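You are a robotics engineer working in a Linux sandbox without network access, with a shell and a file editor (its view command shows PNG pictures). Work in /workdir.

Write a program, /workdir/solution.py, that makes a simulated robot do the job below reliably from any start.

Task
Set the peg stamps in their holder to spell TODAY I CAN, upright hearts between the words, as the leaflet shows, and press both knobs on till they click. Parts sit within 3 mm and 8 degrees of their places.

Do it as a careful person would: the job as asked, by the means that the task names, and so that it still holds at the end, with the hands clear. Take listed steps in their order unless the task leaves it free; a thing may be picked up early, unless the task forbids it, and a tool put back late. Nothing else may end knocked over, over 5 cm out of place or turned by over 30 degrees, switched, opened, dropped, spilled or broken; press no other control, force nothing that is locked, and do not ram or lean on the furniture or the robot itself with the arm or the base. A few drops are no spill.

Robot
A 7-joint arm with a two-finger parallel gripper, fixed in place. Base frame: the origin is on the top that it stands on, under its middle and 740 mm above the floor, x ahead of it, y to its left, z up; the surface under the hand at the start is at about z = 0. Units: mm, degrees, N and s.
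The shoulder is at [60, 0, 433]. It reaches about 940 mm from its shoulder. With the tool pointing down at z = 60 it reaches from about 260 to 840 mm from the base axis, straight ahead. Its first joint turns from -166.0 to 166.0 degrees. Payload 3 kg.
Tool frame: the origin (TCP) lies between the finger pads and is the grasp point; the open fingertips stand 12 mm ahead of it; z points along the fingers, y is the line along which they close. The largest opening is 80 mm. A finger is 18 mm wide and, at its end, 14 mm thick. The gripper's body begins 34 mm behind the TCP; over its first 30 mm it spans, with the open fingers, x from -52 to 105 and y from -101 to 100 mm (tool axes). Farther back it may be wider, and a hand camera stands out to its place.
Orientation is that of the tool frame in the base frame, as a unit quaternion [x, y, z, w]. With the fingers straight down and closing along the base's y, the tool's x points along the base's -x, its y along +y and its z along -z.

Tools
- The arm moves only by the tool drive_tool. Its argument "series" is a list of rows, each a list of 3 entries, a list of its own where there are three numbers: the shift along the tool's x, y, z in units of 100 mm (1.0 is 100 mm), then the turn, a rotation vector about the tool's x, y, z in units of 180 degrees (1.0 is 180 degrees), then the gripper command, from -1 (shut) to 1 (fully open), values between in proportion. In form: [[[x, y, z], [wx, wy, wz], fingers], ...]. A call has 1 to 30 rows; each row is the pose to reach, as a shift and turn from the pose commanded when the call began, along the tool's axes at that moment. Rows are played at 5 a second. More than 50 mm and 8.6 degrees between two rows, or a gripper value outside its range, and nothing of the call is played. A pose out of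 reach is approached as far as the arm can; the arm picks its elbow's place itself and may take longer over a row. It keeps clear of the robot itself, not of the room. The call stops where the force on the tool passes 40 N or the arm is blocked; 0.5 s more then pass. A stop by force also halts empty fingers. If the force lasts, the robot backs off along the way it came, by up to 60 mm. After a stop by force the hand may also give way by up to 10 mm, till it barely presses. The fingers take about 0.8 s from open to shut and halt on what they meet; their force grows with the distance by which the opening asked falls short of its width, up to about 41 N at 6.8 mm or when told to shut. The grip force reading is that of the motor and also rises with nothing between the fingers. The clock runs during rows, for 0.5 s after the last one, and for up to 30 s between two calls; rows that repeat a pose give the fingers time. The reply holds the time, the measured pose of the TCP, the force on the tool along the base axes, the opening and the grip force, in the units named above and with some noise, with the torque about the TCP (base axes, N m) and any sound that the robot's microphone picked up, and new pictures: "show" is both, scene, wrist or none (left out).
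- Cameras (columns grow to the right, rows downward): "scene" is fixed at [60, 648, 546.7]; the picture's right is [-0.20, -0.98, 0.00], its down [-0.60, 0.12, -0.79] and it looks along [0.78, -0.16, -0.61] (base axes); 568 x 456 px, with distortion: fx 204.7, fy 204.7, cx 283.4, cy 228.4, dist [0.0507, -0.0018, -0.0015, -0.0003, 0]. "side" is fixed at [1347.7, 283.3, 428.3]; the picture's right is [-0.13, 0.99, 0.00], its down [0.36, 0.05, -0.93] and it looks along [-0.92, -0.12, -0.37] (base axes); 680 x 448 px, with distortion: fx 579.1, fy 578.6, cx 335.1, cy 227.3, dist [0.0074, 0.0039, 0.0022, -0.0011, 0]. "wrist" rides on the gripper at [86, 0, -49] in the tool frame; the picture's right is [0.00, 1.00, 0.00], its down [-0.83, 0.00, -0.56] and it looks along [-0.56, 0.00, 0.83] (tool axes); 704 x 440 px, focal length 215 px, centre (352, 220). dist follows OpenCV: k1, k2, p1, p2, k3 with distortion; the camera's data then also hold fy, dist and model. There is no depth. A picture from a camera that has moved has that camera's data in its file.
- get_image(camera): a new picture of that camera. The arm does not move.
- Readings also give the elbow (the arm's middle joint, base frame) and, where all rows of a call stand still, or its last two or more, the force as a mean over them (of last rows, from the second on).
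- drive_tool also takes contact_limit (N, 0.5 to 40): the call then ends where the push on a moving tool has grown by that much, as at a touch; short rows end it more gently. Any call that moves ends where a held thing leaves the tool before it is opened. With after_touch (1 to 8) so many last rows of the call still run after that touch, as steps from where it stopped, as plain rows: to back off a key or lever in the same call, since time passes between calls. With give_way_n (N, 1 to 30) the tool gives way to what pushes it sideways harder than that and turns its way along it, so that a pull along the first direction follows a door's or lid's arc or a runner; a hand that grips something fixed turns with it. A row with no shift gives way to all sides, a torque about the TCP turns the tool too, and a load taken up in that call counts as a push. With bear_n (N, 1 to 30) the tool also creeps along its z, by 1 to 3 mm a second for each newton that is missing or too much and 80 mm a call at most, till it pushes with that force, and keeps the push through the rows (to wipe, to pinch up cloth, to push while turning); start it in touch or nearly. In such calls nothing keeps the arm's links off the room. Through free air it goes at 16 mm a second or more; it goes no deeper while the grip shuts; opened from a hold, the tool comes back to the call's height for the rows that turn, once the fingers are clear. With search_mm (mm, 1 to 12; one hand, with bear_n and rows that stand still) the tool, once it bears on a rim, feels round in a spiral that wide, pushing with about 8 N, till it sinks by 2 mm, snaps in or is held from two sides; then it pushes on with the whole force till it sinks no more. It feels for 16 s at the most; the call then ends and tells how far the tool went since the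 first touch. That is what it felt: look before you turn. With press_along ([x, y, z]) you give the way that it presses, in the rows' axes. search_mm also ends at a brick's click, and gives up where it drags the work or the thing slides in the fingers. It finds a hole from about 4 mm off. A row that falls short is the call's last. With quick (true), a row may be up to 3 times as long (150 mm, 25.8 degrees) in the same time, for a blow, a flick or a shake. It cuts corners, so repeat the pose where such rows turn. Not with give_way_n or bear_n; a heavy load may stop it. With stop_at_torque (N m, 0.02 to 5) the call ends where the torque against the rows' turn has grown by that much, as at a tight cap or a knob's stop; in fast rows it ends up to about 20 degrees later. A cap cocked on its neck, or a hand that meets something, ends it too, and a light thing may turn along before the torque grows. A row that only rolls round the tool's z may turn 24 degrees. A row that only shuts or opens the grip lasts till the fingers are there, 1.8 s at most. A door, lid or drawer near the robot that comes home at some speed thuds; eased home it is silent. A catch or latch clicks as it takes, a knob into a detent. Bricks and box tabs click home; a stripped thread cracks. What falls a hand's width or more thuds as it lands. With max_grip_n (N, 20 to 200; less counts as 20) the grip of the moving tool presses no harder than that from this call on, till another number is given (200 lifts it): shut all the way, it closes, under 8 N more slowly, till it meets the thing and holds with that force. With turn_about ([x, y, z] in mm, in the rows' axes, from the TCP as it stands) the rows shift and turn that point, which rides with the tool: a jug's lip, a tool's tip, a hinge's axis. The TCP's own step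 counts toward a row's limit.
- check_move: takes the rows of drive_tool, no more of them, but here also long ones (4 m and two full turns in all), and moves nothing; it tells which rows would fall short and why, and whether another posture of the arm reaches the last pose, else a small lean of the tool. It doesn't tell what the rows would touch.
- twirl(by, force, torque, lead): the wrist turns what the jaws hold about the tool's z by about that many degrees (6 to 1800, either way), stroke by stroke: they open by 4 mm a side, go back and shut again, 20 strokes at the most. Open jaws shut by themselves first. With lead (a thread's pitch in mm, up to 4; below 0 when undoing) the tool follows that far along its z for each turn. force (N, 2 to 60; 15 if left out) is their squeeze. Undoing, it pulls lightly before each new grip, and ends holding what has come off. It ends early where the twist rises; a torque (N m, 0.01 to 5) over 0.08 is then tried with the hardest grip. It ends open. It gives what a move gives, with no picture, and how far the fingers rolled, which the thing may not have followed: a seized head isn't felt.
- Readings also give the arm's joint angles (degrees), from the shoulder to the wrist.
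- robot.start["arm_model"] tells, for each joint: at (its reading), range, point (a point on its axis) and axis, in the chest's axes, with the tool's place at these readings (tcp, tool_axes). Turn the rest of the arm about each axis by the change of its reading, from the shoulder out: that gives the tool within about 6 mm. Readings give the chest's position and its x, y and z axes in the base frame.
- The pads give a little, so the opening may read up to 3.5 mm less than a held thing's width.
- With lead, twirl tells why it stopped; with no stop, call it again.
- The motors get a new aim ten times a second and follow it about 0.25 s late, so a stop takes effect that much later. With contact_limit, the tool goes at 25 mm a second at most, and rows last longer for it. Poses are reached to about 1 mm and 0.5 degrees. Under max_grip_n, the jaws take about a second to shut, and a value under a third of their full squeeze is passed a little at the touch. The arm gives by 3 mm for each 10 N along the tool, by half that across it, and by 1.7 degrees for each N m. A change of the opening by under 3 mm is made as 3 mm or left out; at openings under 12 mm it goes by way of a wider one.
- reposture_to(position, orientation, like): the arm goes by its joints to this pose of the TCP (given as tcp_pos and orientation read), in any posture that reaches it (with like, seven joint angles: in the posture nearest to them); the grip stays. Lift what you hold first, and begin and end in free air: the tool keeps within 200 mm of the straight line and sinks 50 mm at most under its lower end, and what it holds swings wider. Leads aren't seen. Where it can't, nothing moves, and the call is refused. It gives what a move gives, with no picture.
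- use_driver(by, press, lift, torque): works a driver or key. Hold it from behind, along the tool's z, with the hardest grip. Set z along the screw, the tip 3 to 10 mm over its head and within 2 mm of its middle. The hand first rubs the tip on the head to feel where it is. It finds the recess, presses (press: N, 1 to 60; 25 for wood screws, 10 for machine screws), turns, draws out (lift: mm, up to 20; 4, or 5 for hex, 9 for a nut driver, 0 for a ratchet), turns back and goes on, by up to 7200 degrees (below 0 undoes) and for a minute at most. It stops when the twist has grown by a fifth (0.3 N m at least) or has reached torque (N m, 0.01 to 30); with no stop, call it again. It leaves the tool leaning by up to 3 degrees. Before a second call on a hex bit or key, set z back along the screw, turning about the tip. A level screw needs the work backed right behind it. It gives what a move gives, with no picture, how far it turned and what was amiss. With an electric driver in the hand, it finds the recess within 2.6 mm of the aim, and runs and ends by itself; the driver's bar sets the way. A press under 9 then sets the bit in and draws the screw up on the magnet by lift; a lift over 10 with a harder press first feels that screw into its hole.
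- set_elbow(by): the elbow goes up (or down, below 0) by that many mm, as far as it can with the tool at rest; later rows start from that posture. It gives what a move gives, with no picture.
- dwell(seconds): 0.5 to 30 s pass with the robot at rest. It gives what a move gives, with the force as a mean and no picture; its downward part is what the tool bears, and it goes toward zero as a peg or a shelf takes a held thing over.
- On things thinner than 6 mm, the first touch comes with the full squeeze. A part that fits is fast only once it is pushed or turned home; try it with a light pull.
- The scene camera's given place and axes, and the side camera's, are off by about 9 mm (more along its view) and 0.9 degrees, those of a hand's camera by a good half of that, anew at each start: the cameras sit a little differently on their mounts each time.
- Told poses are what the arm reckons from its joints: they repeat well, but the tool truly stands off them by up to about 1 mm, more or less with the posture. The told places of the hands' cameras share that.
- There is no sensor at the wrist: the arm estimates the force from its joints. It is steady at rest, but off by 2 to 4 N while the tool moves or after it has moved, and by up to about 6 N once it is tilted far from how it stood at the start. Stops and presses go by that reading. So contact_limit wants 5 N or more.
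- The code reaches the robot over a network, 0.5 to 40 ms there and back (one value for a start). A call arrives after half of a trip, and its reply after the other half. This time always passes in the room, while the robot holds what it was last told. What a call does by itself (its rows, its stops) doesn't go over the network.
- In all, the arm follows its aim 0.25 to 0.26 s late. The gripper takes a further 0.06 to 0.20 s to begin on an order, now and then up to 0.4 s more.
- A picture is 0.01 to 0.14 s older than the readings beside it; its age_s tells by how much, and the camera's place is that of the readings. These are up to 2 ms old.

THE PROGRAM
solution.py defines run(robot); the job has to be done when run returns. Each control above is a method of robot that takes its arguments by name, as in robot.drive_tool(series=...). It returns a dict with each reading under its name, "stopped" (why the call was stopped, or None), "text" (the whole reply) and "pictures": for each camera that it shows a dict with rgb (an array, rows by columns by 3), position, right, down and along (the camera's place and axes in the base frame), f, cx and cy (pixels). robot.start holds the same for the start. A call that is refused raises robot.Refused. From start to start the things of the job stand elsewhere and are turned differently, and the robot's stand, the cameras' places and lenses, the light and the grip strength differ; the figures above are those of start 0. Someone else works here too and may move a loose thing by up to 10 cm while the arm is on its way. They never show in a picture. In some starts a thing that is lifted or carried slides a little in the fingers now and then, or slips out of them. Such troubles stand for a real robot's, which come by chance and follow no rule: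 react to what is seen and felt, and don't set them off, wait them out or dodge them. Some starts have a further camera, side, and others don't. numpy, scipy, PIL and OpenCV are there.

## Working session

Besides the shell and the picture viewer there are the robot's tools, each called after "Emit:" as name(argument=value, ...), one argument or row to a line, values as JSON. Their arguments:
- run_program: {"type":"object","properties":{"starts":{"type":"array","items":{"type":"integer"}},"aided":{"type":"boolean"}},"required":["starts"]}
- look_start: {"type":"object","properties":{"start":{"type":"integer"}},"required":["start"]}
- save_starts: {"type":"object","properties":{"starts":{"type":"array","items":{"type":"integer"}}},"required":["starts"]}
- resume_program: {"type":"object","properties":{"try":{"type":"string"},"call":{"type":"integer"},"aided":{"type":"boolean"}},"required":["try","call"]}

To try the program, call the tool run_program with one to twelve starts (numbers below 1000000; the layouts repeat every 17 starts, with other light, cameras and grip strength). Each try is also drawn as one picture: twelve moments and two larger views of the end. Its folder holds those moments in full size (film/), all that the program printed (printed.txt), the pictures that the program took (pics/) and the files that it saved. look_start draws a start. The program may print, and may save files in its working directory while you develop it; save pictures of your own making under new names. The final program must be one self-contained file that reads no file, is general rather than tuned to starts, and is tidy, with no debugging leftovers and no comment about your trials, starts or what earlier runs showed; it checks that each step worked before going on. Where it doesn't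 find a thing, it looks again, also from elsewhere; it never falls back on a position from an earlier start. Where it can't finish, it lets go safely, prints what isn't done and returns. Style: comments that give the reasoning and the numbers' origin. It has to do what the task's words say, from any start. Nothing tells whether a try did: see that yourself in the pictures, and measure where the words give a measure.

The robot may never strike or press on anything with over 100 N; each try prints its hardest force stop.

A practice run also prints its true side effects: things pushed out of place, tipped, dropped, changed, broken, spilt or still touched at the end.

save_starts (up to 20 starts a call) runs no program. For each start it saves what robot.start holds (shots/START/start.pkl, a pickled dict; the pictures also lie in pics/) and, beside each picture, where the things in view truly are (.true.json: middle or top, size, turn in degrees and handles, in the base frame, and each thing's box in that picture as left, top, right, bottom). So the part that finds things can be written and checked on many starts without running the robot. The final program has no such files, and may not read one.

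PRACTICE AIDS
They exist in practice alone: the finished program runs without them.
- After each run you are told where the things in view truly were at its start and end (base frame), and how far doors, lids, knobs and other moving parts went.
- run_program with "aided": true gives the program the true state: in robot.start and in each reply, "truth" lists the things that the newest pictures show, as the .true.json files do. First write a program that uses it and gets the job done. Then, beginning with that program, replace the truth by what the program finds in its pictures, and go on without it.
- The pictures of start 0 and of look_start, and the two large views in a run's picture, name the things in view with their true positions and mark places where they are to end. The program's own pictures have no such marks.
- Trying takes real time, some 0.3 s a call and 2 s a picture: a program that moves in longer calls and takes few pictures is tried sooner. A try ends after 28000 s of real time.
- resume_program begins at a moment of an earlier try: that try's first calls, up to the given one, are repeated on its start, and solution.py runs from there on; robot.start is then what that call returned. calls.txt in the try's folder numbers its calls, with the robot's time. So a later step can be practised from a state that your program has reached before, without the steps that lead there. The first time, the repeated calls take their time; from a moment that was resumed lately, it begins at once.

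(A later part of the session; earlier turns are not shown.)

```bash
cd /workdir; sed -n 830,1190p solution.py
```

```text
        self.shoulder = self.points[1]

    def forward(self, joints):
        """The TCP, the tool's axes, and a point on each joint's axis with that axis."""
        rotation, shift, points, axes = np.eye(3), np.zeros(3), [], []
        for point, axis, angle in zip(self.points, self.axes, np.radians(joints - self.zero)):
            points.append(rotation @ point + shift)
            axes.append(rotation @ axis)
            step = turn(axis * angle)
            shift, rotation = shift + rotation @ (point - step @ point), rotation @ step
        return rotation @ self.tcp + shift, rotation @ self.tool_axes, np.array(points), np.array(axes)

    def bearing(self, point):
        return angle_of(point - self.shoulder)

    def roll(self, pose):
        """Joint 7 at this pose with the elbow upright, within the turn that is centred on its range."""
        middle = self.limits[6].mean()
        return middle + wrap(self.bearing(pose.at) + 180 - pose.yaw - middle)

    def posture(self, pose):
        """Joint angles for a pose, with joints 3 and 5 as near to zero as can be; None if out of reach."""
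        low, high = self.limits[:, 0] + 1, self.limits[:, 1] - 1
        low[3] = 34  # the elbow is straight at 27 degrees, where the arm cannot move outward
        # Near its end stops joint 7 leaves its turning to the elbow, which then swings far out.
        low[6], high[6] = low[6] + 7, high[6] - 7
        if not low[6] < self.roll(pose) < high[6]:
            return None
        joints = np.array([self.bearing(pose.at), 40, 0, 110, 0, 30, self.roll(pose)])
        pull, goal = 1e-4 * np.array([0, 0, 1, 0, 0.5, 0, 0]), pose.axes
        for _ in range(40):
            tcp, tool_axes, points, axes = self.forward(joints)
            error = np.r_[(pose.at - tcp) / 300, turn_vector(goal @ tool_axes.T)]
            jacobian = np.r_[np.cross(axes, tcp - points).T / 300, axes.T]
            step = np.degrees(np.linalg.solve(jacobian.T @ jacobian + np.diag(pull + 2e-4),
                                              jacobian.T @ error - pull * np.radians(joints)))
            before, joints = joints, np.clip(joints + step * min(1, 25 / (abs(step).max() + 1e-9)), low, high)
            if abs(joints - before).max() < 0.1:
                break
        return joints if np.linalg.norm(error) * 300 < 0.7 and self.upright(joints) else None

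    def upright(self, joints, most=100):
        """Whether the elbow keeps to the plane through shoulder and wrist and stays ahead of the shoulder.

        Nothing keeps the arm's links off the room, and a wall can be within 200 mm of the shoulder.
        """
        points = self.forward(joints)[2]
        ahead, aside, _ = (points[3] - self.shoulder) @ about_z(self.bearing(points[4]))
        return ahead > 20 and abs(aside) < most


class Arm:
    """Moves the tool to poses in the base frame and keeps the newest reading."""

    def __init__(self, robot):
        self.robot, self.reading = robot, robot.start
        self.kinematics = Kinematics(robot.start)
        self.pose = self.measured  # the commanded pose, which rows are counted from
        self.opening = 80.0
        self.sounds = []

    @property
    def measured(self):
        axes = Rotation.from_quat(self.reading["orientation"]).as_matrix()
        return ToolPose(self.reading["tcp_pos"], angle_of(axes[:, 1]) + 90,
                        np.degrees(np.arctan2(axes[2, 0], -axes[2, 2])))

    @property
    def gap(self):
        return self.reading["finger_gap"]

    @property
    def joints(self):
        return np.array(self.reading["joint angles"])

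    def path(self, start, goal, step=40.0):
        """Poses along a straight line, turning the way round that keeps joint 7 within its range."""
        kin = self.kinematics
        yaw = wrap(kin.bearing(goal.at) - kin.bearing(start.at)) - (kin.roll(goal) - kin.roll(start))
        if abs(wrap(goal.yaw - start.yaw)) < 10:
            yaw = wrap(goal.yaw - start.yaw)
        tilt = goal.tilt - start.tilt
        count = int(max(1, np.ceil(np.linalg.norm(goal.at - start.at) / step), np.ceil(np.hypot(yaw, tilt) / 8)))
        return [ToolPose(start.at + t * (goal.at - start.at), start.yaw + t * yaw, start.tilt + t * tilt)
                for t in np.arange(1, count + 1) / count]

    def rows(self, poses):
        axes = self.pose.axes
        return [[(self.pose.to_local(pose.at) / 100).tolist(), (turn_vector(axes.T @ pose.axes) / np.pi).tolist(),
                 self.opening / 40 - 1] for pose in poses]

    def drive(self, poses, **options):
        """One call through the poses; returns why it did not get to the last one, if it did not."""
        self.reading = self.robot.drive_tool(series=self.rows(poses), **options)
        self.sounds.append(str(self.reading.get("heard")))
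        astray = np.linalg.norm(self.measured.at - poses[-1].at) > 3  # poses are reached to about 1 mm
        self.pose = self.measured if self.reading["stopped"] or astray else poses[-1]
        return self.reading["stopped"] or (SHORT if astray else None)

    def move(self, goal, step=40.0, **options):
        """Go straight to a pose, in stretches between which the elbow is set upright again."""
        poses, retries = self.path(self.pose, goal, step), 1
        while poses:
            count = max(1, sum(abs(p.yaw - poses[0].yaw) + abs(p.tilt - poses[0].tilt) < 70 for p in poses[:24]))
            stretch, poses = poses[:count], poses[count:]
            stopped = self.drive(stretch if poses else stretch + stretch[-1:], **options)
            if stopped == SHORT and retries:
                poses, retries = self.path(self.pose, goal, step), retries - 1
            elif stopped:
                return stopped
            if poses and not options:
                self.straighten()
        return None

    def straighten(self):
        """The arm lets its elbow drift while the tool turns; bring it back with the tool in place.

        The joints go there in steps of 20 degrees at most, over which the tool strays by a few mm only.
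        """
        joints, wanted = self.joints, self.kinematics.posture(self.pose)
        cramped = abs(joints[6] - self.kinematics.limits[6]).min() < 40
        if wanted is None or abs(wanted - joints)[[0, 2, 6] if cramped else [0, 2]].max() < 14:
            return
        for like in np.linspace(joints, wanted, int(abs(wanted - joints).max() / 20) + 2)[1:]:
            try:
                self.reading = self.robot.reposture_to(
                    position=self.pose.at.tolist(), like=like.tolist(),
                    orientation=Rotation.from_matrix(self.pose.axes).as_quat().tolist())
            except self.robot.Refused:
                return
            if self.reading["stopped"]:
                self.pose = self.measured
                return

    def grip(self, opening, **options):
        self.opening = opening
        return self.drive([self.pose], **options)

    def allows(self, poses):
        """Whether the robot itself says that it can go through these poses without meeting its own body."""
        way = []
        for goal in poses:
            way += self.path(way[-1] if way else self.pose, goal, 150)
        way = way[::-1][::len(way) // 30 + 1][::-1]
        try:
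            return "would fall short" not in self.robot.check_move(series=self.rows(way))
        except self.robot.Refused:
            return False


# ---------------------------------------------------------------- what stands where

# The places in the leaflet's order: what belongs there, and where its top is in the holder's frame.
Place = namedtuple("Place", "name x z")
PLACES = [Place(glyph, hole_x(i), HEAD_HEIGHT) for i, glyph in enumerate(PHRASE)] \
    + [Place("knob", side * PIN_X, PART_HEIGHT) for side in (-1, 1)]
SPARES = ("B", "E", "R")


def hand_points(gap):
    """Points on the hand's lower surfaces in tool axes, no more than 10 mm apart."""
    inner, outer = gap / 2, gap / 2 + FINGER_THICKNESS
    across = np.linspace(-FINGER_WIDTH / 2, FINGER_WIDTH / 2, 3)
    finger = np.r_[lattice(across, np.linspace(inner, outer, 3), [TIP, 2]),
                   lattice(across, [outer + 2], [-8]), lattice(across, [outer + 8], [-20])]
    body = lattice(np.linspace(-30, 30, 7), np.linspace(-101, 101, 21), [BODY])
    # The body's full span in x comes from two narrow boxes: the camera, and one on the other side.
    boxes = np.r_[lattice([-52, -42], np.linspace(-18, 18, 5), [-43, -84]),
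                  lattice(np.linspace(65, 105, 5), np.linspace(-18, 18, 5), [-38, -75])]
    flanks = lattice([-32, 0, 32], np.linspace(-101, 101, 11), [-65, -100])
    return np.r_[finger, finger * [1, -1, 1], body, boxes, flanks]


CLOSED_HAND = hand_points(0)


class Scene:
    """The program's map of the board."""

    def __init__(self):
        self.board = None
        self.holder = None  # the middle of its top, with x the way that the phrase reads
        self.loose = []
        self.filled = set()
        self.unchecked = set()  # filled places whose stamps are still to be read again

    def pose_in(self, place):
        return Pose(self.holder.to_base([place.x, 0, place.z]), self.holder.yaw)

    def seated(self):
        return [Part("knob" if place.name == "knob" else "stamp", self.pose_in(place)) for place in self.filled]

    def open_places(self):
        return [place for place in PLACES if place not in self.filled]

    def empty_holes(self):
        return [i for i in range(len(PHRASE)) if PLACES[i] not in self.filled]

    def solids(self):
        return [solid for part in self.loose + self.seated() for solid in part.solids()]

    def bar(self):
        """The bar as short solids, since one end of it may be behind the camera."""
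        ends, half = np.linspace(-BAR_SIZE[0] / 2, BAR_SIZE[0] / 2, 9), BAR_SIZE[1] / 2
        return [self.holder.to_base(lattice(xs, [-half, half], [0, BOARD_TOP - BAR_TOP])) for xs in zip(ends, ends[1:])]

    def holder_distance(self, points):
        """Distance from the bar, as seen from above."""
        return box_distance(self.holder.to_local(points)[..., :2], -np.array(BAR_SIZE) / 2, np.array(BAR_SIZE) / 2)

    def sits_in(self, part, place):
        """Whether a stamp that was read is the right one and within the 3 mm and 8 degrees allowed."""
        off = wrap(part.letter_yaw - self.holder.yaw, 180 if place.name in HALF_TURN else 360)
        return part.name == place.name and apart(part.pose.at, self.pose_in(place).at) < 3 and abs(off) < 8

    def doubt(self, spot, radius):
        """Have the seated stamps near a spot read again."""
        self.unchecked |= {place for place in self.filled
                           if place.name != "knob" and apart(self.pose_in(place).at, spot) < radius}

    def covering(self, place):
        """The loose parts that are in a place or lie on top of it."""
        column = self.pose_in(place).to_base(lattice([-10, 0, 10], [-10, 0, 10], [-8, 2, 12]))
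        return [part for part in self.loose if part.distance(column).min() < 2]

    def read_holder(self, view):
        """Note which holes are seen to hold their own stamps."""
        for place in self.unchecked | {PLACES[i] for i in self.empty_holes()}:
            seen = fit_label(view, self.pose_in(place))
            if seen and seen.sharpness > 0.6 and self.sits_in(seen, place):
                self.filled.add(place)
                self.unchecked.discard(place)
                self.loose = [part for part in self.loose if apart(part.middle, seen.middle) > 10]

    def update(self, view):
        """Bring the map up to date with the standing parts that a picture shows; returns the loose ones."""
        self.board.note_bare_table(view)
        self.read_holder(view)
        stamps = find_stamps(view, self.board)
        hidden = stamps + self.seated() + [part for part in self.loose if part.kind == "stamp" or not part.standing]
        knobs = find_knobs(view, self.board, self.bar() + [solid for part in hidden for solid in part.solids()])
        shown = []
        for seen in stamps + knobs:
            if any(apart(part.pose.at, seen.pose.at) < 10 for part in self.seated()):
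                continue
            known = min(self.loose, key=lambda part: apart(part.pose.at, seen.pose.at), default=None)
            if known and known.standing and known.kind == seen.kind and apart(known.pose.at, seen.pose.at) < 8:
                known.learn(seen, trust=seen.sharpness > min(known.sharpness, 1.0))
            else:
                known = seen
                self.loose = [part for part in self.loose if apart(part.middle, seen.middle) > 18] + [seen]
            shown.append(known)
        # A part is gone only if bare board shows where it stood; glare alone may hide a label.
        self.loose = [part for part in self.loose if part in shown or not part.is_gone(view)]
        return shown

    def strays(self, views):
        """Spots where something may lie that is not on the map: on seated stamps that cannot be read, or elsewhere."""
        found = [stray for view in views for stray in find_strays(view, self.board, self.bar(), self.solids())]
        spots = [self.pose_in(place).at + [0, 0, HEAD / 2] for place in sorted(self.unchecked)]
        for _, spot in sorted(found, key=lambda stray: -stray[0]):
            if all(apart(spot, other) > 15 for other in spots):
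                spots.append(spot)
        return spots

    def add_fallen(self, views, spots):
        """Fit the missing kinds of part at these spots, and put the best fits on the map."""
        fits = [fit_fallen(views, self.solids(), kind, spot,
                           spot[2] - HEAD / 2 if spot[2] > PART_TOP else self.board.floor(spot))
                for spot, kind in product(spots, self.missing())
                if all(apart(spot, part.middle) > 15 for part in self.loose)]
        for part, _ in sorted(filter(None, fits), key=lambda fit: -fit[1]):
            nearest = min((np.linalg.norm(part.middle - other.middle) for other in self.loose + self.seated()), default=99)
            if part.kind in self.missing() and nearest > 18:
                self.loose.append(part)

    def missing(self):
        """The kinds of which the map has fewer than the kit."""
        kinds = [part.kind for part in self.loose + self.seated()]
        return [kind for kind, count in (("stamp", len(PHRASE) + len(SPARES)), ("knob", 2)) if kinds.count(kind) < count]

    def doubtful(self):
        """The standing parts of which the map has more than there can be, the least sharply seen first."""
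        kit = [place.name for place in self.open_places()] + list(SPARES)
        names = [part.name for part in self.loose]
        return sorted((part for part in self.loose if part.standing and names.count(part.name) > kit.count(part.name)),
                      key=lambda part: part.votes.max())

    def clearance(self, points, ignore=None, below=80):
        """The least distance of the points from anything known; only those below a height can meet a part."""
        (x0, x1), (y0, y1), top = STAND
        gaps = [points[:, 2] - BOARD_TOP, self.board.leaflet_distance(points),
                box_distance(points, (x0, y0, 0), (x1, y1, top)) - 4]  # the plate is known to 4 mm
        low = points[points[:, 2] < below]
        if len(low) and self.holder is not None:
            half = np.array([BAR_SIZE[0] / 2, BAR_SIZE[1] / 2, 0])
            local = self.holder.to_local(low)
            gaps.append(box_distance(local, -half - [0, 0, BAR_TOP], half))
            gaps += [box_distance(local - [x, 0, 0], (-PIN / 2, -PIN / 2, 0), (PIN / 2, PIN / 2, PIN_HEIGHT))
                     for x in (PIN_X, -PIN_X)]
            gaps += [part.distance(low) for part in self.loose + self.seated() if part is not ignore]
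        return min(gap.min() for gap in gaps)


class Hold(namedtuple("Hold", "kind at lean quarters")):
    """How a part sits between the pads.

    at is the middle of its top in tool axes, lean the tool's tilt at which it stands upright, and
    quarters the number of quarter turns from the tool's yaw to the way that its letter reads.
    """

    @classmethod
    def of(cls, part, tool):
        """The hold that results when the pads close on a part; they turn it square to themselves."""
        facing = 1 if abs(wrap(part.pose.yaw - tool.yaw)) < 135 else -1
        middle = Pose(part.middle, tool.yaw, facing * part.pose.tilt)
        return cls(part.kind, tool.to_local(middle.to_base([0, 0, PART_HEIGHT / 2])) * [1, 0, 1],
                   tool.tilt + middle.tilt, round((part.letter_yaw - tool.yaw) / 90))

    def part_at(self, tool):
        return Part(self.kind, Pose(tool.to_base(self.at), tool.yaw, self.lean - tool.tilt))

    def tool_for(self, pose):
        aim = ToolPose([0, 0, 0], pose.yaw, wrap(self.lean - pose.tilt))
        return aim.moved(pose.at - aim.to_base(self.at))

    def resting_tilt(self, steepest=56):
        """The part's tilt at which it is best let go: upright if possible, and with the hand clear of the board.

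        Near the board the tool can tilt from -26 to 56 degrees.
        """
        tool, tool_tilts = ToolPose([0, 0, 0], 0), np.arange(-26, steepest + 1)
        up = np.array([np.sin(np.radians(tool_tilts)), 0 * tool_tilts, -np.cos(np.radians(tool_tilts))])
        load = tool.to_local(np.concatenate(self.part_at(tool).solids()))
        fouled = (CLOSED_HAND @ up).min(0) < (load @ up).min(0) + 3
        tilts = wrap(self.lean - tool_tilts)
        return tilts[np.argmin(unrest(tilts) + 1000 * fouled)]


def settled(tilt):
    """The tilt at which a part comes to rest when let go.

    It tips off its foot from about 25 degrees on and off its head from about 40; half of that is safe.
    """
    return np.sign(tilt) * np.select([abs(tilt) <= 12, abs(tilt) < 160], [0, 90], 180)


def unrest(tilt):
    """The turning still to do if a part is let go at this tilt, plus the angle through which it falls."""
    return abs(settled(tilt)) + abs(tilt - settled(tilt))
# ---------------------------------------------------------------- getting about and looking

CARRY = 80.0  # TCP height for travel: a held part's foot then passes 14 mm over the other parts


class Surveyor:
    """Moves the hand safely over the board and keeps the map up to date."""

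    def __init__(self, robot):
        self.robot, self.arm, self.scene = robot, Arm(robot), Scene()
        self.mount, self.gains, self.calibrated = np.zeros(6), np.ones(3), False
```

```bash
cd /workdir; sed -n 1190,1520p solution.py
```

```text
        self.mount, self.gains, self.calibrated = np.zeros(6), np.ones(3), False
        self.hold = None
        self.mishaps = []  # where a part fell or the hand met something

    def look(self):
        view = View(self.robot.get_image(camera="wrist")["pictures"]["wrist"], self.mount, self.gains)
        view.hide_hand(self.arm.measured, self.arm.gap, 2 if self.calibrated else 20)
        if self.hold:
            view.clear = view.without(self.hold.part_at(self.arm.measured).solids(), 6)
        return view

    def reachable(self, pose):
        """Whether the arm gets there with its elbow upright and its wrist (75 mm in radius) off everything."""
        joints = self.arm.kinematics.posture(pose)
        if joints is None:
            return False
        wrist = np.r_[self.arm.kinematics.forward(joints)[2][4:], [pose.to_base([0, 0, -207])]]
        return self.scene.clearance(wrist, below=140) > 75

    def room(self, pose, gap, ignore=None):
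        return self.scene.clearance(pose.to_base(hand_points(gap)), ignore)

    def passable(self, pose):
        """Whether the hand, with what it holds, keeps 6 mm from everything at this pose."""
        load = self.hold.part_at(pose).solids() if self.hold else []
        hand = pose.to_base(hand_points(max(self.arm.gap, self.arm.opening)))
        return self.scene.clearance(np.concatenate([hand] + load)) > 6

    def route(self, goal):
        """Waypoints to a pose above the parts: straight if that is free, else higher or round about."""
        start = self.arm.pose
        routes = [[goal]]
        for z in np.array([0, 30]) + max(CARRY, start.at[2], goal.at[2]):
            up, over = start.at_height(z), goal.at_height(z)
            routes.append([up, over, goal])
            for at in ((start.at + goal.at) / 2, self.scene.board.at):
                before, after = (ToolPose([at[0], at[1], z], pose.yaw, 0) for pose in (start, goal))
                routes += [[up, after, over, goal], [up, before, after, over, goal]]
        for waypoints in routes:
            poses = [p for a, b in zip([start] + waypoints, waypoints) for p in self.arm.path(a, b, 15)]
            away = [p for p in poses if min(apart(p.at, start.at), apart(p.at, goal.at)) > 1 or p.at[2] > CARRY + 5]
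            if all(map(self.passable, away)) and all(map(self.reachable, away[3::4] + waypoints[1:] + [goal])):
                return waypoints
        return None

    def go(self, goal, **options):
        stopped = self.arm.move(goal, **options)
        self.check_grip()
        if stopped:
            raise Trouble(stopped)

    def check_grip(self):
        """The pads give by up to 3.5 mm; a smaller opening means that the part has left them."""
        if self.hold and (self.arm.gap < (STEM if self.hold.kind == "knob" else PEG) - 4
                          or "left the tool" in str(self.arm.reading["stopped"])):
            self.hold = None
            self.mishaps.append(self.arm.measured.at)
            raise Lost("the part has slipped out of the fingers", self.arm.measured.at)

    def rise(self):
        if self.arm.pose.at[2] < CARRY - 1:
            self.go(self.arm.pose.at_height(max(CARRY, self.arm.pose.at[2] + 30)))

    def travel(self, goal):
        waypoints = self.route(goal)
        if waypoints is None:
            raise Trouble("there is no free way")
        for pose in waypoints:
            if not np.allclose([*pose.at, pose.yaw, pose.tilt], [*self.arm.pose.at, *self.arm.pose[1:]], atol=0.5):
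                self.go(pose)
        self.arm.straighten()

    def look_at(self, target, azimuth, slant, distance, tilt=0.0):
        """A picture of a point from about this direction (slant from the vertical) and distance, or None."""
        options = product((0, 20, -20, 40, -40), (0, 25, -25, 50, -50), (0, 15, -15, 30), (1, 1.25))
        for aside, swing, lean, farther in sorted(
                options, key=lambda o: abs(o[0]) + 0.6 * abs(o[1]) + abs(o[2] - tilt) + 100 * o[3]):
            ray = np.sin(np.radians(slant)) * heading(azimuth + aside) + [0, 0, np.cos(np.radians(slant))]
            aim = ToolPose([0, 0, 0], azimuth + aside + swing, lean)
            pose = aim.moved(target + farther * distance * ray - aim.to_base(CAMERA))
            x, y, z = pose.to_local(target) - CAMERA
            # The picture reaches from 10 degrees behind the camera's foot to the fingertips at 50 degrees.
            in_sight = -5 < np.degrees(np.arctan2(-x, z)) < 46 and abs(y) < 0.7 * np.hypot(x, z)
            if in_sight and pose.at[2] > CARRY - 10 and self.passable(pose) and self.reachable(pose) \
                    and self.route(pose):
                self.travel(pose)
                return self.look()
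        return None

    def find_the_board(self):
        """Get above the board with its pose known, sweeping round if the first pictures miss it."""
        pictures = self.robot.start["pictures"]
        views = [View(pictures["scene"]), View(pictures["wrist"])]
        views[1].hide_hand(self.arm.measured, self.arm.gap, 20)
        board, share = find_board(views)
        height = self.arm.pose.at[2]
        for bearing in (0, 35, -35):
            if share > 0.7:
                break
            self.arm.move(ToolPose(self.arm.kinematics.shoulder * [1, 1, 0] + 480 * heading(bearing)
                                   + [0, 0, max(height, 320)], bearing + 180))
            views.append(self.look())
            board, share = find_board(views)
        if share < 0.4:
            raise Trouble("the board is not to be seen")
        self.scene.board = board
        # Across first and down after that, since the hand may start above the leaflet.
        middle = ToolPose([board.at[0], board.at[1], height], self.arm.pose.yaw)
        self.go(middle)
        self.go(middle.at_height(190))
        self.arm.straighten()
        across = [self.look_at(board.at, board.yaw + side, 20, 230) for side in (90, -90)]
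        views = views[1:] + [view for view in across if view]
        self.scene.board = facing_reader(find_board(views)[0], views)
        self.gains = white_balance(views, self.scene.board)

    def holder_in(self, view, anywhere=False):
        """The holder's pose in a picture, or None; it is looked for where it was unless told otherwise."""
        scene = self.scene
        guess = scene.holder
        if anywhere:
            found = search_holder(view, scene.board, scene.empty_holes())
            reading = (guess or scene.board).yaw  # the bar is the same from both ends
            guess = Pose(found.at, reading + wrap(found.yaw - reading, 180))
            if scene.filled:
                guess = slid_under(guess, find_stamps(view, scene.board))
        solids = [guess.to_base(scene.holder.to_local(solid)) for part in scene.seated() for solid in part.solids()]
        pose, share = fit_holder(view, guess, scene.empty_holes(), solids, 0.01 if self.calibrated else 5)
        return pose if share > 0.7 else None

    def find_the_holder(self):
        """Find the holder anywhere on the board, from above its middle or from elsewhere."""
        board = self.scene.board
        for x, side in product((0, 100, -100), (90, -90)):
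            view = self.look_at(board.to_base([x, 20, 0]), board.yaw + side, 15, 210)
            holder = view and self.holder_in(view, anywhere=True)
            if holder:
                self.scene.holder = holder.at_height(BAR_TOP)
                return view
        raise Trouble("the holder is not to be seen")

    def calibrate_camera(self):
        """The mounting is good only if it explains all pictures, which it cannot if the holder was moved."""
        self.find_the_holder()
        holder, views, fits = self.scene.holder, [], []
        # Looks from four sides give the camera's shift and lean, and those from the ends its turn.
        for x, side, tilt in ((0, 90, 0), (-110, 180, 0), (0, 180, 0), (0, -90, 0), (110, 0, 0), (0, 0, 30)):
            view = self.look_at(holder.to_base([x, 0, 0]), holder.yaw + side, 25, 160, tilt)
            fit = view and self.holder_in(view, anywhere=True)
            if fit:
                views.append(view)
                fits.append(fit)
        if len(views) >= 4:
            mount, holder, shares = calibrate(views, fits)
            if min(shares) > 0.7:
                self.mount, self.scene.holder, self.calibrated = mount, holder, True
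                return
        raise Trouble("the pictures of the holder do not agree")

    def look_around(self, spot):
        """Look at a spot from three sides, and map what stands or lies near it."""
        scene, yaw = self.scene, self.arm.pose.yaw
        scene.loose = [part for part in scene.loose if apart(part.middle, spot) > 20]
        scene.doubt(spot, 60)
        self.arm.opening = 80
        looks = (self.look_at(spot, yaw + side, 28, 150) for side in (0, 65, -65, -130, 180, 130))
        views = list(islice(filter(None, looks), 3))
        if views and scene.holder_distance(spot) < 30:
            scene.holder = self.holder_in(views[0]) or scene.holder
        shown = [scene.update(view) for view in views]
        # From one side a fallen knob may look as if it stood.
        scene.loose = [part for part in scene.loose if part.kind == "stamp" or apart(part.middle, spot) > 90
                       or not part.standing or sum(part in parts for parts in shown) >= min(2, len(views))]
        if scene.missing():
            scene.add_fallen(views, [stray for stray in scene.strays(views)[:8] if apart(stray, spot) < 130] + [spot])

    def take_stock(self):
        """Map everything anew, with more looks from other sides for as long as parts are missing."""
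        scene, board = self.scene, self.scene.board
        self.arm.opening = 80
        views = [self.find_the_holder()]
        scene.loose = []
        scene.doubt(scene.holder.at, BAR_SIZE[0])
        scene.update(views[0])
        out = 1 if board.axes[:, 0] @ board.at > 0 else -1
        stations = [(0, -40, -90), (290 * out, -20, 90 + 90 * out), (-290 * out, -20, 90 - 90 * out)]
        stations += [(x, -20, -90) for x in (-290, -100, 100, 290)] + [(x, -20, 90) for x in (290, 100, -100, -290)]
        examined = []
        for number, (x, y, side) in enumerate(stations, 1):
            view = self.look_at(board.to_base([x, y, 0]), board.yaw + side, 22, 185)
            if view:
                scene.update(view)
                views.append(view)
            for spot in [part.middle for part in scene.doubtful()] + scene.strays(views)[:6] if number in (3, 7, 11) else []:
                if (scene.doubtful() or scene.missing()) and all(apart(spot, other) > 30 for other in examined):
                    examined.append(spot)
                    self.look_around(spot)
            if number >= 3 and not (scene.missing() or scene.doubtful() or scene.unchecked):
                break
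        scene.filled -= {place for place in scene.unchecked if not scene.covering(place)}
        scene.unchecked &= scene.filled


# ---------------------------------------------------------------- the job

# The tool's yaw is that of the part's pose plus turn; shift sets the pads off centre, away from a neighbour.
Grasp = namedtuple("Grasp", "turn tilt shift")


def width_of(kind):
    return KNOB if kind == "knob" else HEAD


def by_ends(part, grasp):
    """Whether a lying part is taken from top to foot. That cannot right it, but gets it out of a corner."""
    return part.pose.tilt % 180 != 0 and abs(wrap(grasp.turn, 180)) > 45


def grasp_pose(part, grasp):
    """The pads on the middle of the head, with the fingertips above what the part sits or will sit on."""
    aim = ToolPose([0, 0, 0], part.pose.yaw + grasp.turn, grasp.tilt)
    middle = part.middle if by_ends(part, grasp) else part.pose.to_base([0, 0, -HEAD_HEIGHT / 2])
    # A fallen part is taken nearer to the tips, which have to clear the board both before and after.
    tool = aim.moved(middle + grasp.shift * heading(aim.yaw) - aim.to_base([0, 0, 4 if part.standing else 7]))
    tips = tool.to_base(lattice([-FINGER_WIDTH / 2, FINGER_WIDTH / 2], [0], [TIP]))[:, 2].min()
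    if part.standing:
        floor = part.pose.at[2] - HEAD_HEIGHT + (1.5 if part.kind == "stamp" else 0)
    else:
        floor = max(lowest(part.kind, part.pose), BOARD_TOP) + 3.5
    return tool.moved([0, 0, max(0, floor - tips)])


def width_across(part, grasp):
    across = part.pose.to_local(part.pose.at + heading(part.pose.yaw + grasp.turn + 90))
    return np.ptp(np.concatenate(SOLIDS[part.kind]) @ across)


def opening_for(part, grasp):
    """6 mm of play on either side, four times the error in a part's measured place."""
    return width_across(part, grasp) + 12


class Job(Surveyor):
    """Takes the parts to their places."""

    def __init__(self, robot):
        super().__init__(robot)
        self.carried = None  # the held part as it was on the map
        self.taken_at = None  # the tool's pose when it was taken
        self.sighted = None  # its hold as the pictures show it
        self.failed = []  # tool poses at which a grasp went wrong
        self.spots_used = []  # where parts have been set aside
        self.begun = []  # the places that have been worked on
        self.homes = {}  # where the spare stamps stood

    # ---- planning

    def can_stoop(self, tool, gap, least, ignore=None):
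        """Whether the hand can go straight down to a pose from travelling height."""
        return all(self.room(tool.at_height(z), gap, ignore) > least for z in np.linspace(tool.at[2], CARRY, 5)) \
            and self.reachable(tool) and self.reachable(tool.at_height(CARRY))

    def wrist_travel(self, pose):
        return abs(self.arm.kinematics.roll(pose) - self.arm.kinematics.roll(self.arm.pose))

    def seat_pose(self, hold, place):
        """A tool pose that puts the held part in its place, with room to open the fingers; or None."""
        pose = self.scene.pose_in(place)
        if hold.kind == "knob":
            turns = (0, 180, 30, -30, 150, -150)
        elif hold.quarters % 2:  # the fingers would be where the neighbours are
            turns = ()
        else:
            turns = (-90 * hold.quarters,)
        tools = [hold.tool_for(Pose(pose.at, pose.yaw + angle)) for angle in turns]
        tools.sort(key=lambda tool: self.wrist_travel(tool) + 10 * abs(wrap(tool.yaw - pose.yaw, 180)))
        return next((tool for tool in tools if self.can_stoop(tool, width_of(hold.kind) + 8, 0.5)), None)

    def grasps(self, part, place):
        """Feasible grasps, the best first, each with whether the part can go straight to a place from it.

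        A stamp that is taken askew is set aside first, since the closing pads may or may not turn it square.
        """
        if part.kind == "knob" and part.pose.tilt % 180 == 0:
            turns = range(0, 360, 15)
        else:
            turns = [quarter + skew for quarter in range(0, 360, 90) for skew in (0, 12, -12, 24, -24, 36, -36)]
        tilts = (0, 10, -10, 20, -20, 30, 40) if part.standing else (-26, -22, -15, 0, 15, 30, 45, 52)

        def cost(grasp):
            tool = grasp_pose(part, grasp)
            askew = abs(wrap(grasp.turn, 90)) if part.kind == "stamp" or part.pose.tilt % 180 else 0
            failures = sum(apart(tool.at, bad.at) < 10 and abs(wrap(tool.yaw - bad.yaw)) + abs(tool.tilt - bad.tilt) < 8
                           for bad in self.failed)
            to_do = 300 if by_ends(part, grasp) else unrest(Hold.of(part, tool).resting_tilt())
            return 2 * to_do + abs(grasp.tilt) + 10 * abs(grasp.shift) + askew * (1.5 if part.standing else 8) \
                + self.wrist_travel(tool) / 50 + 40 * failures

        options = sorted((Grasp(*option) for option in product(turns, tilts, (0, 6, -6))), key=cost)
        square = [g for g in options if abs(g.tilt) <= 20 and not g.shift and (part.kind == "knob" or g.turn % 90 == 0)]
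        for direct, grasp in [(True, g) for g in square if part.standing and place] + [(False, g) for g in options]:
            tool = grasp_pose(part, grasp)
            if self.can_stoop(tool, opening_for(part, grasp), 3, part) \
                    and (not direct or self.seat_pose(Hold.of(part, tool), place)):
                yield grasp, direct

    def free_poses(self):
        """Places and headings for a part on the bare board; near and roomy ones first.

        They lie well inside the board, where the hand can come straight down however it is turned.
        They face along or across the arm, so that joint 7 can later reach any of the part's four sides.
        """
        scene, kinematics = self.scene, self.arm.kinematics
        sweep = turned((106, BOARD_TOP + 60))  # the hand's body as it turns above a part
        others = np.array([part.middle for part in scene.loose + scene.seated()] + [[0, 0, 0]])
        choices = []
        for spot in scene.board.to_base(raster(BOARD_SIZE[0] / 2 - 60, BOARD_SIZE[1] / 2 - 55, 20)).reshape(-1, 3):
            room = min(np.hypot(*(others - spot)[:, :2].T).min() - KNOB / 2, scene.holder_distance(spot))
            if room > 30 and 360 < apart(spot, kinematics.shoulder) < 660:
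                hemmed_in = scene.clearance(spot * [1, 1, 0] + sweep, below=0) < 4
                tried = sum(apart(spot, other) < 40 for other in self.spots_used)
                choices.append((apart(spot, self.arm.pose.at) - 8 * min(room, 65) + 600 * hemmed_in + 60 * tried, spot))
        for _, spot in sorted(choices, key=lambda choice: choice[0])[:60]:
            yaws = [kinematics.bearing(spot) + quarter + off for quarter in range(0, 360, 90) for off in (0, 15, -15)]
            for yaw in sorted(yaws, key=lambda yaw: self.wrist_travel(ToolPose(spot, yaw))):
                yield Pose(spot, yaw)

    # ---- taking hold

    def confirm(self, part):
        """Look at a part from just above and correct its pose, for someone may have moved it."""
```

```bash
cd /workdir; sed -n 1520,1830p solution.py
```

```text
        """Look at a part from just above and correct its pose, for someone may have moved it."""
        scene, spot, view = self.scene, part.middle, self.look()
        shown = scene.update(view)
        if part in shown:
            return
        if part not in scene.loose:
            if not scene.missing():  # the same picture shows where it has gone
                return
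        elif part.standing and part.kind == "stamp":
            seen = fit_label(view, part.pose)
            if seen:
                return part.learn(seen, trust=True)
        else:
            others = [solid for other in scene.loose + scene.seated() if other is not part for solid in other.solids()]
            clear = view.without(in_front(others, lowest(part.kind, part.pose)))
            pose, share = fit_outline([view], [clear], part.kind, part.pose, spread=(2, 2, 4))
            if share > 0.45:
                part.pose = pose
                return
        self.failed.append(self.arm.pose)
        raise Lost(f"the {part.name} is not where it was", spot)

    def approach(self, part, place):
        """Hover above a part. Returns a grasp and whether it is direct, or None if the look changed the plan."""
        arm, believed = self.arm, (part.name, part.letter_yaw)
        for grasp, direct in islice(self.grasps(part, place), 12):
            hover = grasp_pose(part, grasp).at_height(CARRY)
            arm.opening = opening_for(part, grasp)
            if not self.route(hover):
                continue
            self.travel(hover)
            self.confirm(part)
            if part not in self.scene.loose or part.name != believed[0] or abs(part.letter_yaw - believed[1]) > 45:
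                return None
            tool = grasp_pose(part, grasp)
            if self.can_stoop(tool, arm.opening, 2, part) and arm.allows([tool.at_height(CARRY), tool]):
                return grasp, direct
        raise Trouble(f"there is no way to take hold of the {part.name}")

    def take(self, part, grasp):
        arm, tool = self.arm, grasp_pose(part, grasp)
        self.go(tool.at_height(max(tool.at[2] + 24, CARRY - 24)))
        blocked = arm.move(tool, step=5, contact_limit=8)
        if not blocked:
            arm.grip(0)
        if blocked or not width_of(part.kind) - 4 < arm.gap < width_across(part, grasp) + 2:  # the pads give by 3.5 mm
            arm.grip(opening_for(part, grasp))
            self.failed.append(tool)
            self.mishaps.append(tool.at)
            raise Lost("the hand met something" if blocked else "the fingers did not close on the head", part.middle)
        self.scene.loose.remove(part)
        self.hold, self.carried, self.taken_at = Hold.of(part, arm.measured), part, tool
        # The picture has a bias of its own, so this first sight only serves to tell later changes.
        self.sighted = self.sight(self.look()) or self.hold
        if np.linalg.norm(self.sighted.at - self.hold.at) > 3.5 or abs(self.sighted.lean - self.hold.lean) > 5:
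            self.hold = self.sighted
        self.go(tool.at_height(CARRY + max(0, tool.at[2] - PART_TOP)))

    def sight(self, view):
        """The hold as a picture shows it, or None if it does not show it plainly."""
        tool = self.arm.measured
        pose, share = fit_held(view, self.hold.kind, self.hold.part_at(tool).pose)
        if share > 0.7:
            return self.hold._replace(at=tool.to_local(pose.at) * [1, 0, 1], lean=tool.tilt + pose.tilt)

    def follow_slide(self, view):
        """Correct the hold if the part has slid in the fingers; returns whether it has."""
        now = self.sight(view)
        if now is None:
            return False
        shift, tip = now.at - self.sighted.at, now.lean - self.sighted.lean
        # Light alone changes the fit by up to 1.2 mm along the line of sight and by 2 degrees.
        if np.linalg.norm(shift) < 1.5 and abs(tip) < 3:
            return False
        self.hold = self.hold._replace(at=self.hold.at + shift, lean=self.hold.lean + tip * (abs(tip) >= 3))
        self.sighted = now
        return True

    # ---- setting down

    def lower(self, tool, above, beyond):
        """Go down toward a pose, the last stretch by feel; returns how far above it the tool ends."""
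        self.go(tool.moved([0, 0, above]))
        self.arm.move(tool.moved([0, 0, -beyond]), step=2, contact_limit=6)
        self.check_grip()
        return self.arm.measured.at[2] - tool.at[2]

    def release(self, play):
        self.arm.grip(self.arm.gap + play)
        self.hold = None
        self.rise()

    def aside_pose(self, home):
        """A tool pose that puts the held part on the board: as at home, else anywhere, else back where it was."""
        hold = self.hold
        wanted = [Pose(home.at + shift, home.yaw - 90 * hold.quarters) for shift in lattice(*[[0, 15, -15]] * 2, [0])] \
            if home and self.carried.standing else []
        for tilt in (hold.resting_tilt(), hold.resting_tilt(steepest=32)):  # a steep hand needs much more room
            for pose in chain(wanted, self.free_poses()):
                tool = hold.tool_for(resting(hold.kind, pose.at, pose.yaw, tilt))
                outcome = Part(hold.kind, resting(hold.kind, pose.at, pose.yaw, settled(tilt)))
                if self.can_put(tool) and self.can_right(outcome) and self.route(tool.at_height(CARRY)):
                    return tool
        self.failed.append(self.taken_at)
        return self.taken_at

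    def can_put(self, tool):
        load = np.concatenate(self.hold.part_at(tool).solids())
        return self.scene.clearance(load + [0, 0, 6]) > 5 and self.can_stoop(tool, self.arm.gap + 12, 1.5)

    def can_right(self, part):
        """Whether a part would stand, or could be stood up at the next go even if it lands 10 degrees askew."""
        grasps = [Grasp(off + 180 * (part.pose.tilt < 0), -26, 0) for off in (-10, 10)]
        return part.pose.tilt == 0 or all(self.can_stoop(grasp_pose(part, g), opening_for(part, g), 3) for g in grasps)

    def set_aside(self, home=None):
        """Put the held part on the board, as upright as the hold allows."""
        for _ in range(4):
            tool = self.aside_pose(home)
            self.travel(tool.at_height(CARRY))
            view = self.look()
            self.scene.update(view)
            if not self.follow_slide(view) and self.can_put(tool):
                break
        short = self.lower(tool, 14, 5)
        if short > 10:
            self.scene.loose.append(Part("stamp", resting("stamp", self.hold.part_at(tool).middle, tool.yaw, 90)))
            raise Trouble("something is in the way")
        hold, part, final = self.hold, self.carried, settled(wrap(self.hold.lean - tool.tilt))
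        pose = resting(hold.kind, hold.part_at(tool).middle, tool.yaw, final)
        if part.standing and final == 0:
            part.pose = Pose(pose.at, tool.yaw + 90 * round((part.pose.yaw - part.letter_yaw) / 90 + hold.quarters))
        else:
            part = Part(hold.kind, pose, sharpness=0.1 * (final == 0))
        self.scene.loose.append(part)
        self.spots_used.append(pose.at)
        self.release(12)
        if final:  # there is no telling just how it has come to lie
            self.look_around(part.middle)

    def line_up(self, place):
        """Hover over a place and measure the part and the holder; returns the tool's goal, or None if it has none."""
        for _ in range(4):
            tool = self.seat_pose(self.hold, place)
            if tool is None:
                return None
            self.travel(tool.at_height(tool.at[2] + 45))
            view = self.look()
            self.follow_slide(view)
            holder = self.holder_in(view)
            if holder is None:
                self.find_the_holder()
                continue
            self.scene.holder = holder
            tool = self.seat_pose(self.hold, place)
            if tool and apart(tool.at, self.arm.pose.at) < 6:
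                return tool
        raise Trouble("the holder does not stay put")

    def seat(self, place):
        """Carry the held part to its place and set it in."""
        arm, scene = self.arm, self.scene
        tool = self.line_up(place)
        if tool is None:
            return self.set_aside()
        arm.sounds = []
        depth = PIN_HEIGHT if place.name == "knob" else PART_HEIGHT - HEAD_HEIGHT
        short = self.lower(tool, depth + 8, 4)
        if short > depth + 7:
            raise Trouble("something is in the way")
        if short > depth / 2:  # it stands on the rim
            arm.drive([arm.pose] * 6, bear_n=10, search_mm=4, press_along=(-arm.pose.axes[2]).tolist())
            self.check_grip()
            short = arm.measured.at[2] - tool.at[2]
        if short > depth / 2:
            raise Trouble("the part does not go in")
        if place.name == "knob":
            self.press_home()
        self.release(9)
        if place.name != "knob":
            # The search may have drawn the holder along by a mm or two.
            view = self.look()
            scene.holder = self.holder_in(view) or scene.holder
            seen = fit_label(view, scene.pose_in(place))
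            if not seen or seen.name in GLYPHS and not scene.sits_in(seen, place):
                raise Lost("the stamp is not seen in its place", scene.pose_in(place).at)
        scene.filled.add(place)

    def press_home(self):
        """Push harder and harder till the knob clicks. The arm gives by 3 mm for each 10 N."""
        def clicked():
            return any("snap" in sound or "click" in sound for sound in self.arm.sounds)

        for force in (18, 26, 34):
            if not clicked():
                self.arm.move(self.arm.pose.moved([0, 0, -4 - 0.3 * force]), step=1.5, contact_limit=force)
                self.check_grip()
        if not clicked():
            raise Trouble("the knob does not click")

    # ---- the whole of it

    def part_for(self, name, goal):
        """The nearest part of this name; failing that, a stamp that cannot be read as it lies."""
        for wanted in (name, "knob" if name == "knob" else "stamp"):
            parts = [part for part in self.scene.loose if part.name == wanted]
            if parts:
                return min(parts, key=lambda part: apart(part.middle, goal) - 1000 * part.standing)
        raise Trouble(f"no {name} is on the map")

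    def shift(self, part, place=None, home=None):
        """One go at moving a part: to a place in the holder if it can be taken straight there, else aside."""
        try:
            plan = self.approach(part, place)
            if plan:
                grasp, direct = plan
                self.take(part, grasp)
                self.seat(place) if direct else self.set_aside(home)
        except Lost as lost:
            print(f"Looking again: {lost}.")
            self.rise()
            self.look_around(lost.spot)

    def fill(self, place):
        for _ in range(12):
            if place in self.scene.filled:
                return
            part = self.part_for(place.name, self.scene.pose_in(place).at)
            blockers = [other for other in self.scene.covering(place) if other is not part]
            if blockers:
                self.shift(blockers[0])
            else:
                self.shift(part, place)
        raise Trouble(f"the {place.name} does not get to its place")

    def upset_spares(self):
        """The spare stamps that stood next to a mishap and no longer stand as they did."""
        def stands(name, home):
            return any(part.name == name and apart(part.pose.at, home.at) < 35 and abs(wrap(part.letter_yaw - home.yaw)) < 22
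                       for part in self.scene.loose)

        return [name for name, home in self.homes.items()
                if any(apart(home.at, spot) < 90 for spot in self.mishaps) and not stands(name, home)]

    def note_spares(self):
        for part in self.scene.loose:
            if part.name in SPARES and all(apart(part.middle, spot) > 120 for spot in self.mishaps):
                self.homes[part.name] = Pose(part.pose.at, part.letter_yaw)

    def put_spares_back(self):
        for _ in range(6):
            for name in self.upset_spares()[:1]:
                self.shift(self.part_for(name, self.homes[name].at), home=self.homes[name])

    def clear_hand(self):
        """Get the hand up and empty."""
        self.rise()
        if self.hold:
            self.set_aside()

    def undone(self):
        return [f"the {'heart' if place.name == '*' else place.name} is not in its place" for place in self.scene.open_places()] \
            + [f"the spare {name} is not back in its place" for name in self.upset_spares()]

    def work(self):
        """Each round begins by taking stock, so the last one checks the finished holder stamp by stamp."""
        for _ in range(8):
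            try:
                self.clear_hand()
                if not self.scene.board or len(self.scene.board.leaflet_sides) > 1:
                    self.find_the_board()
                if not self.calibrated:
                    self.calibrate_camera()
                self.take_stock()
                self.note_spares()
                if not self.undone():
                    return
                # A stamp that has given trouble waits for the others; the knobs come last in any case.
                for place in sorted(PLACES, key=lambda place: (place.name == "knob", self.begun.count(place))):
                    self.begun.append(place)
                    self.fill(place)
                self.put_spares_back()
            except (Trouble, self.robot.Refused) as trouble:
                print(f"Taking stock again: {trouble}.")

    def withdraw(self):
        """Leave the hand empty and well above the work."""
        try:
            self.clear_hand()
        except (Trouble, self.robot.Refused):
            if self.hold:  # no free spot can be reached, so put it down by feel where the hand is
                self.arm.move(self.arm.pose.at_height(BOARD_TOP + TIP), step=3, contact_limit=6)
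                self.arm.grip(self.arm.gap + 12)
        if self.arm.pose.at[2] < 150:
            self.arm.move(self.arm.pose.at_height(150))


def run(robot):
    job = Job(robot)
    job.work()
    job.withdraw()
    undone = job.undone()
    print("Not done: " + "; ".join(undone) + "." if undone else "Done: the holder reads TODAY I CAN and both knobs have clicked.")
```

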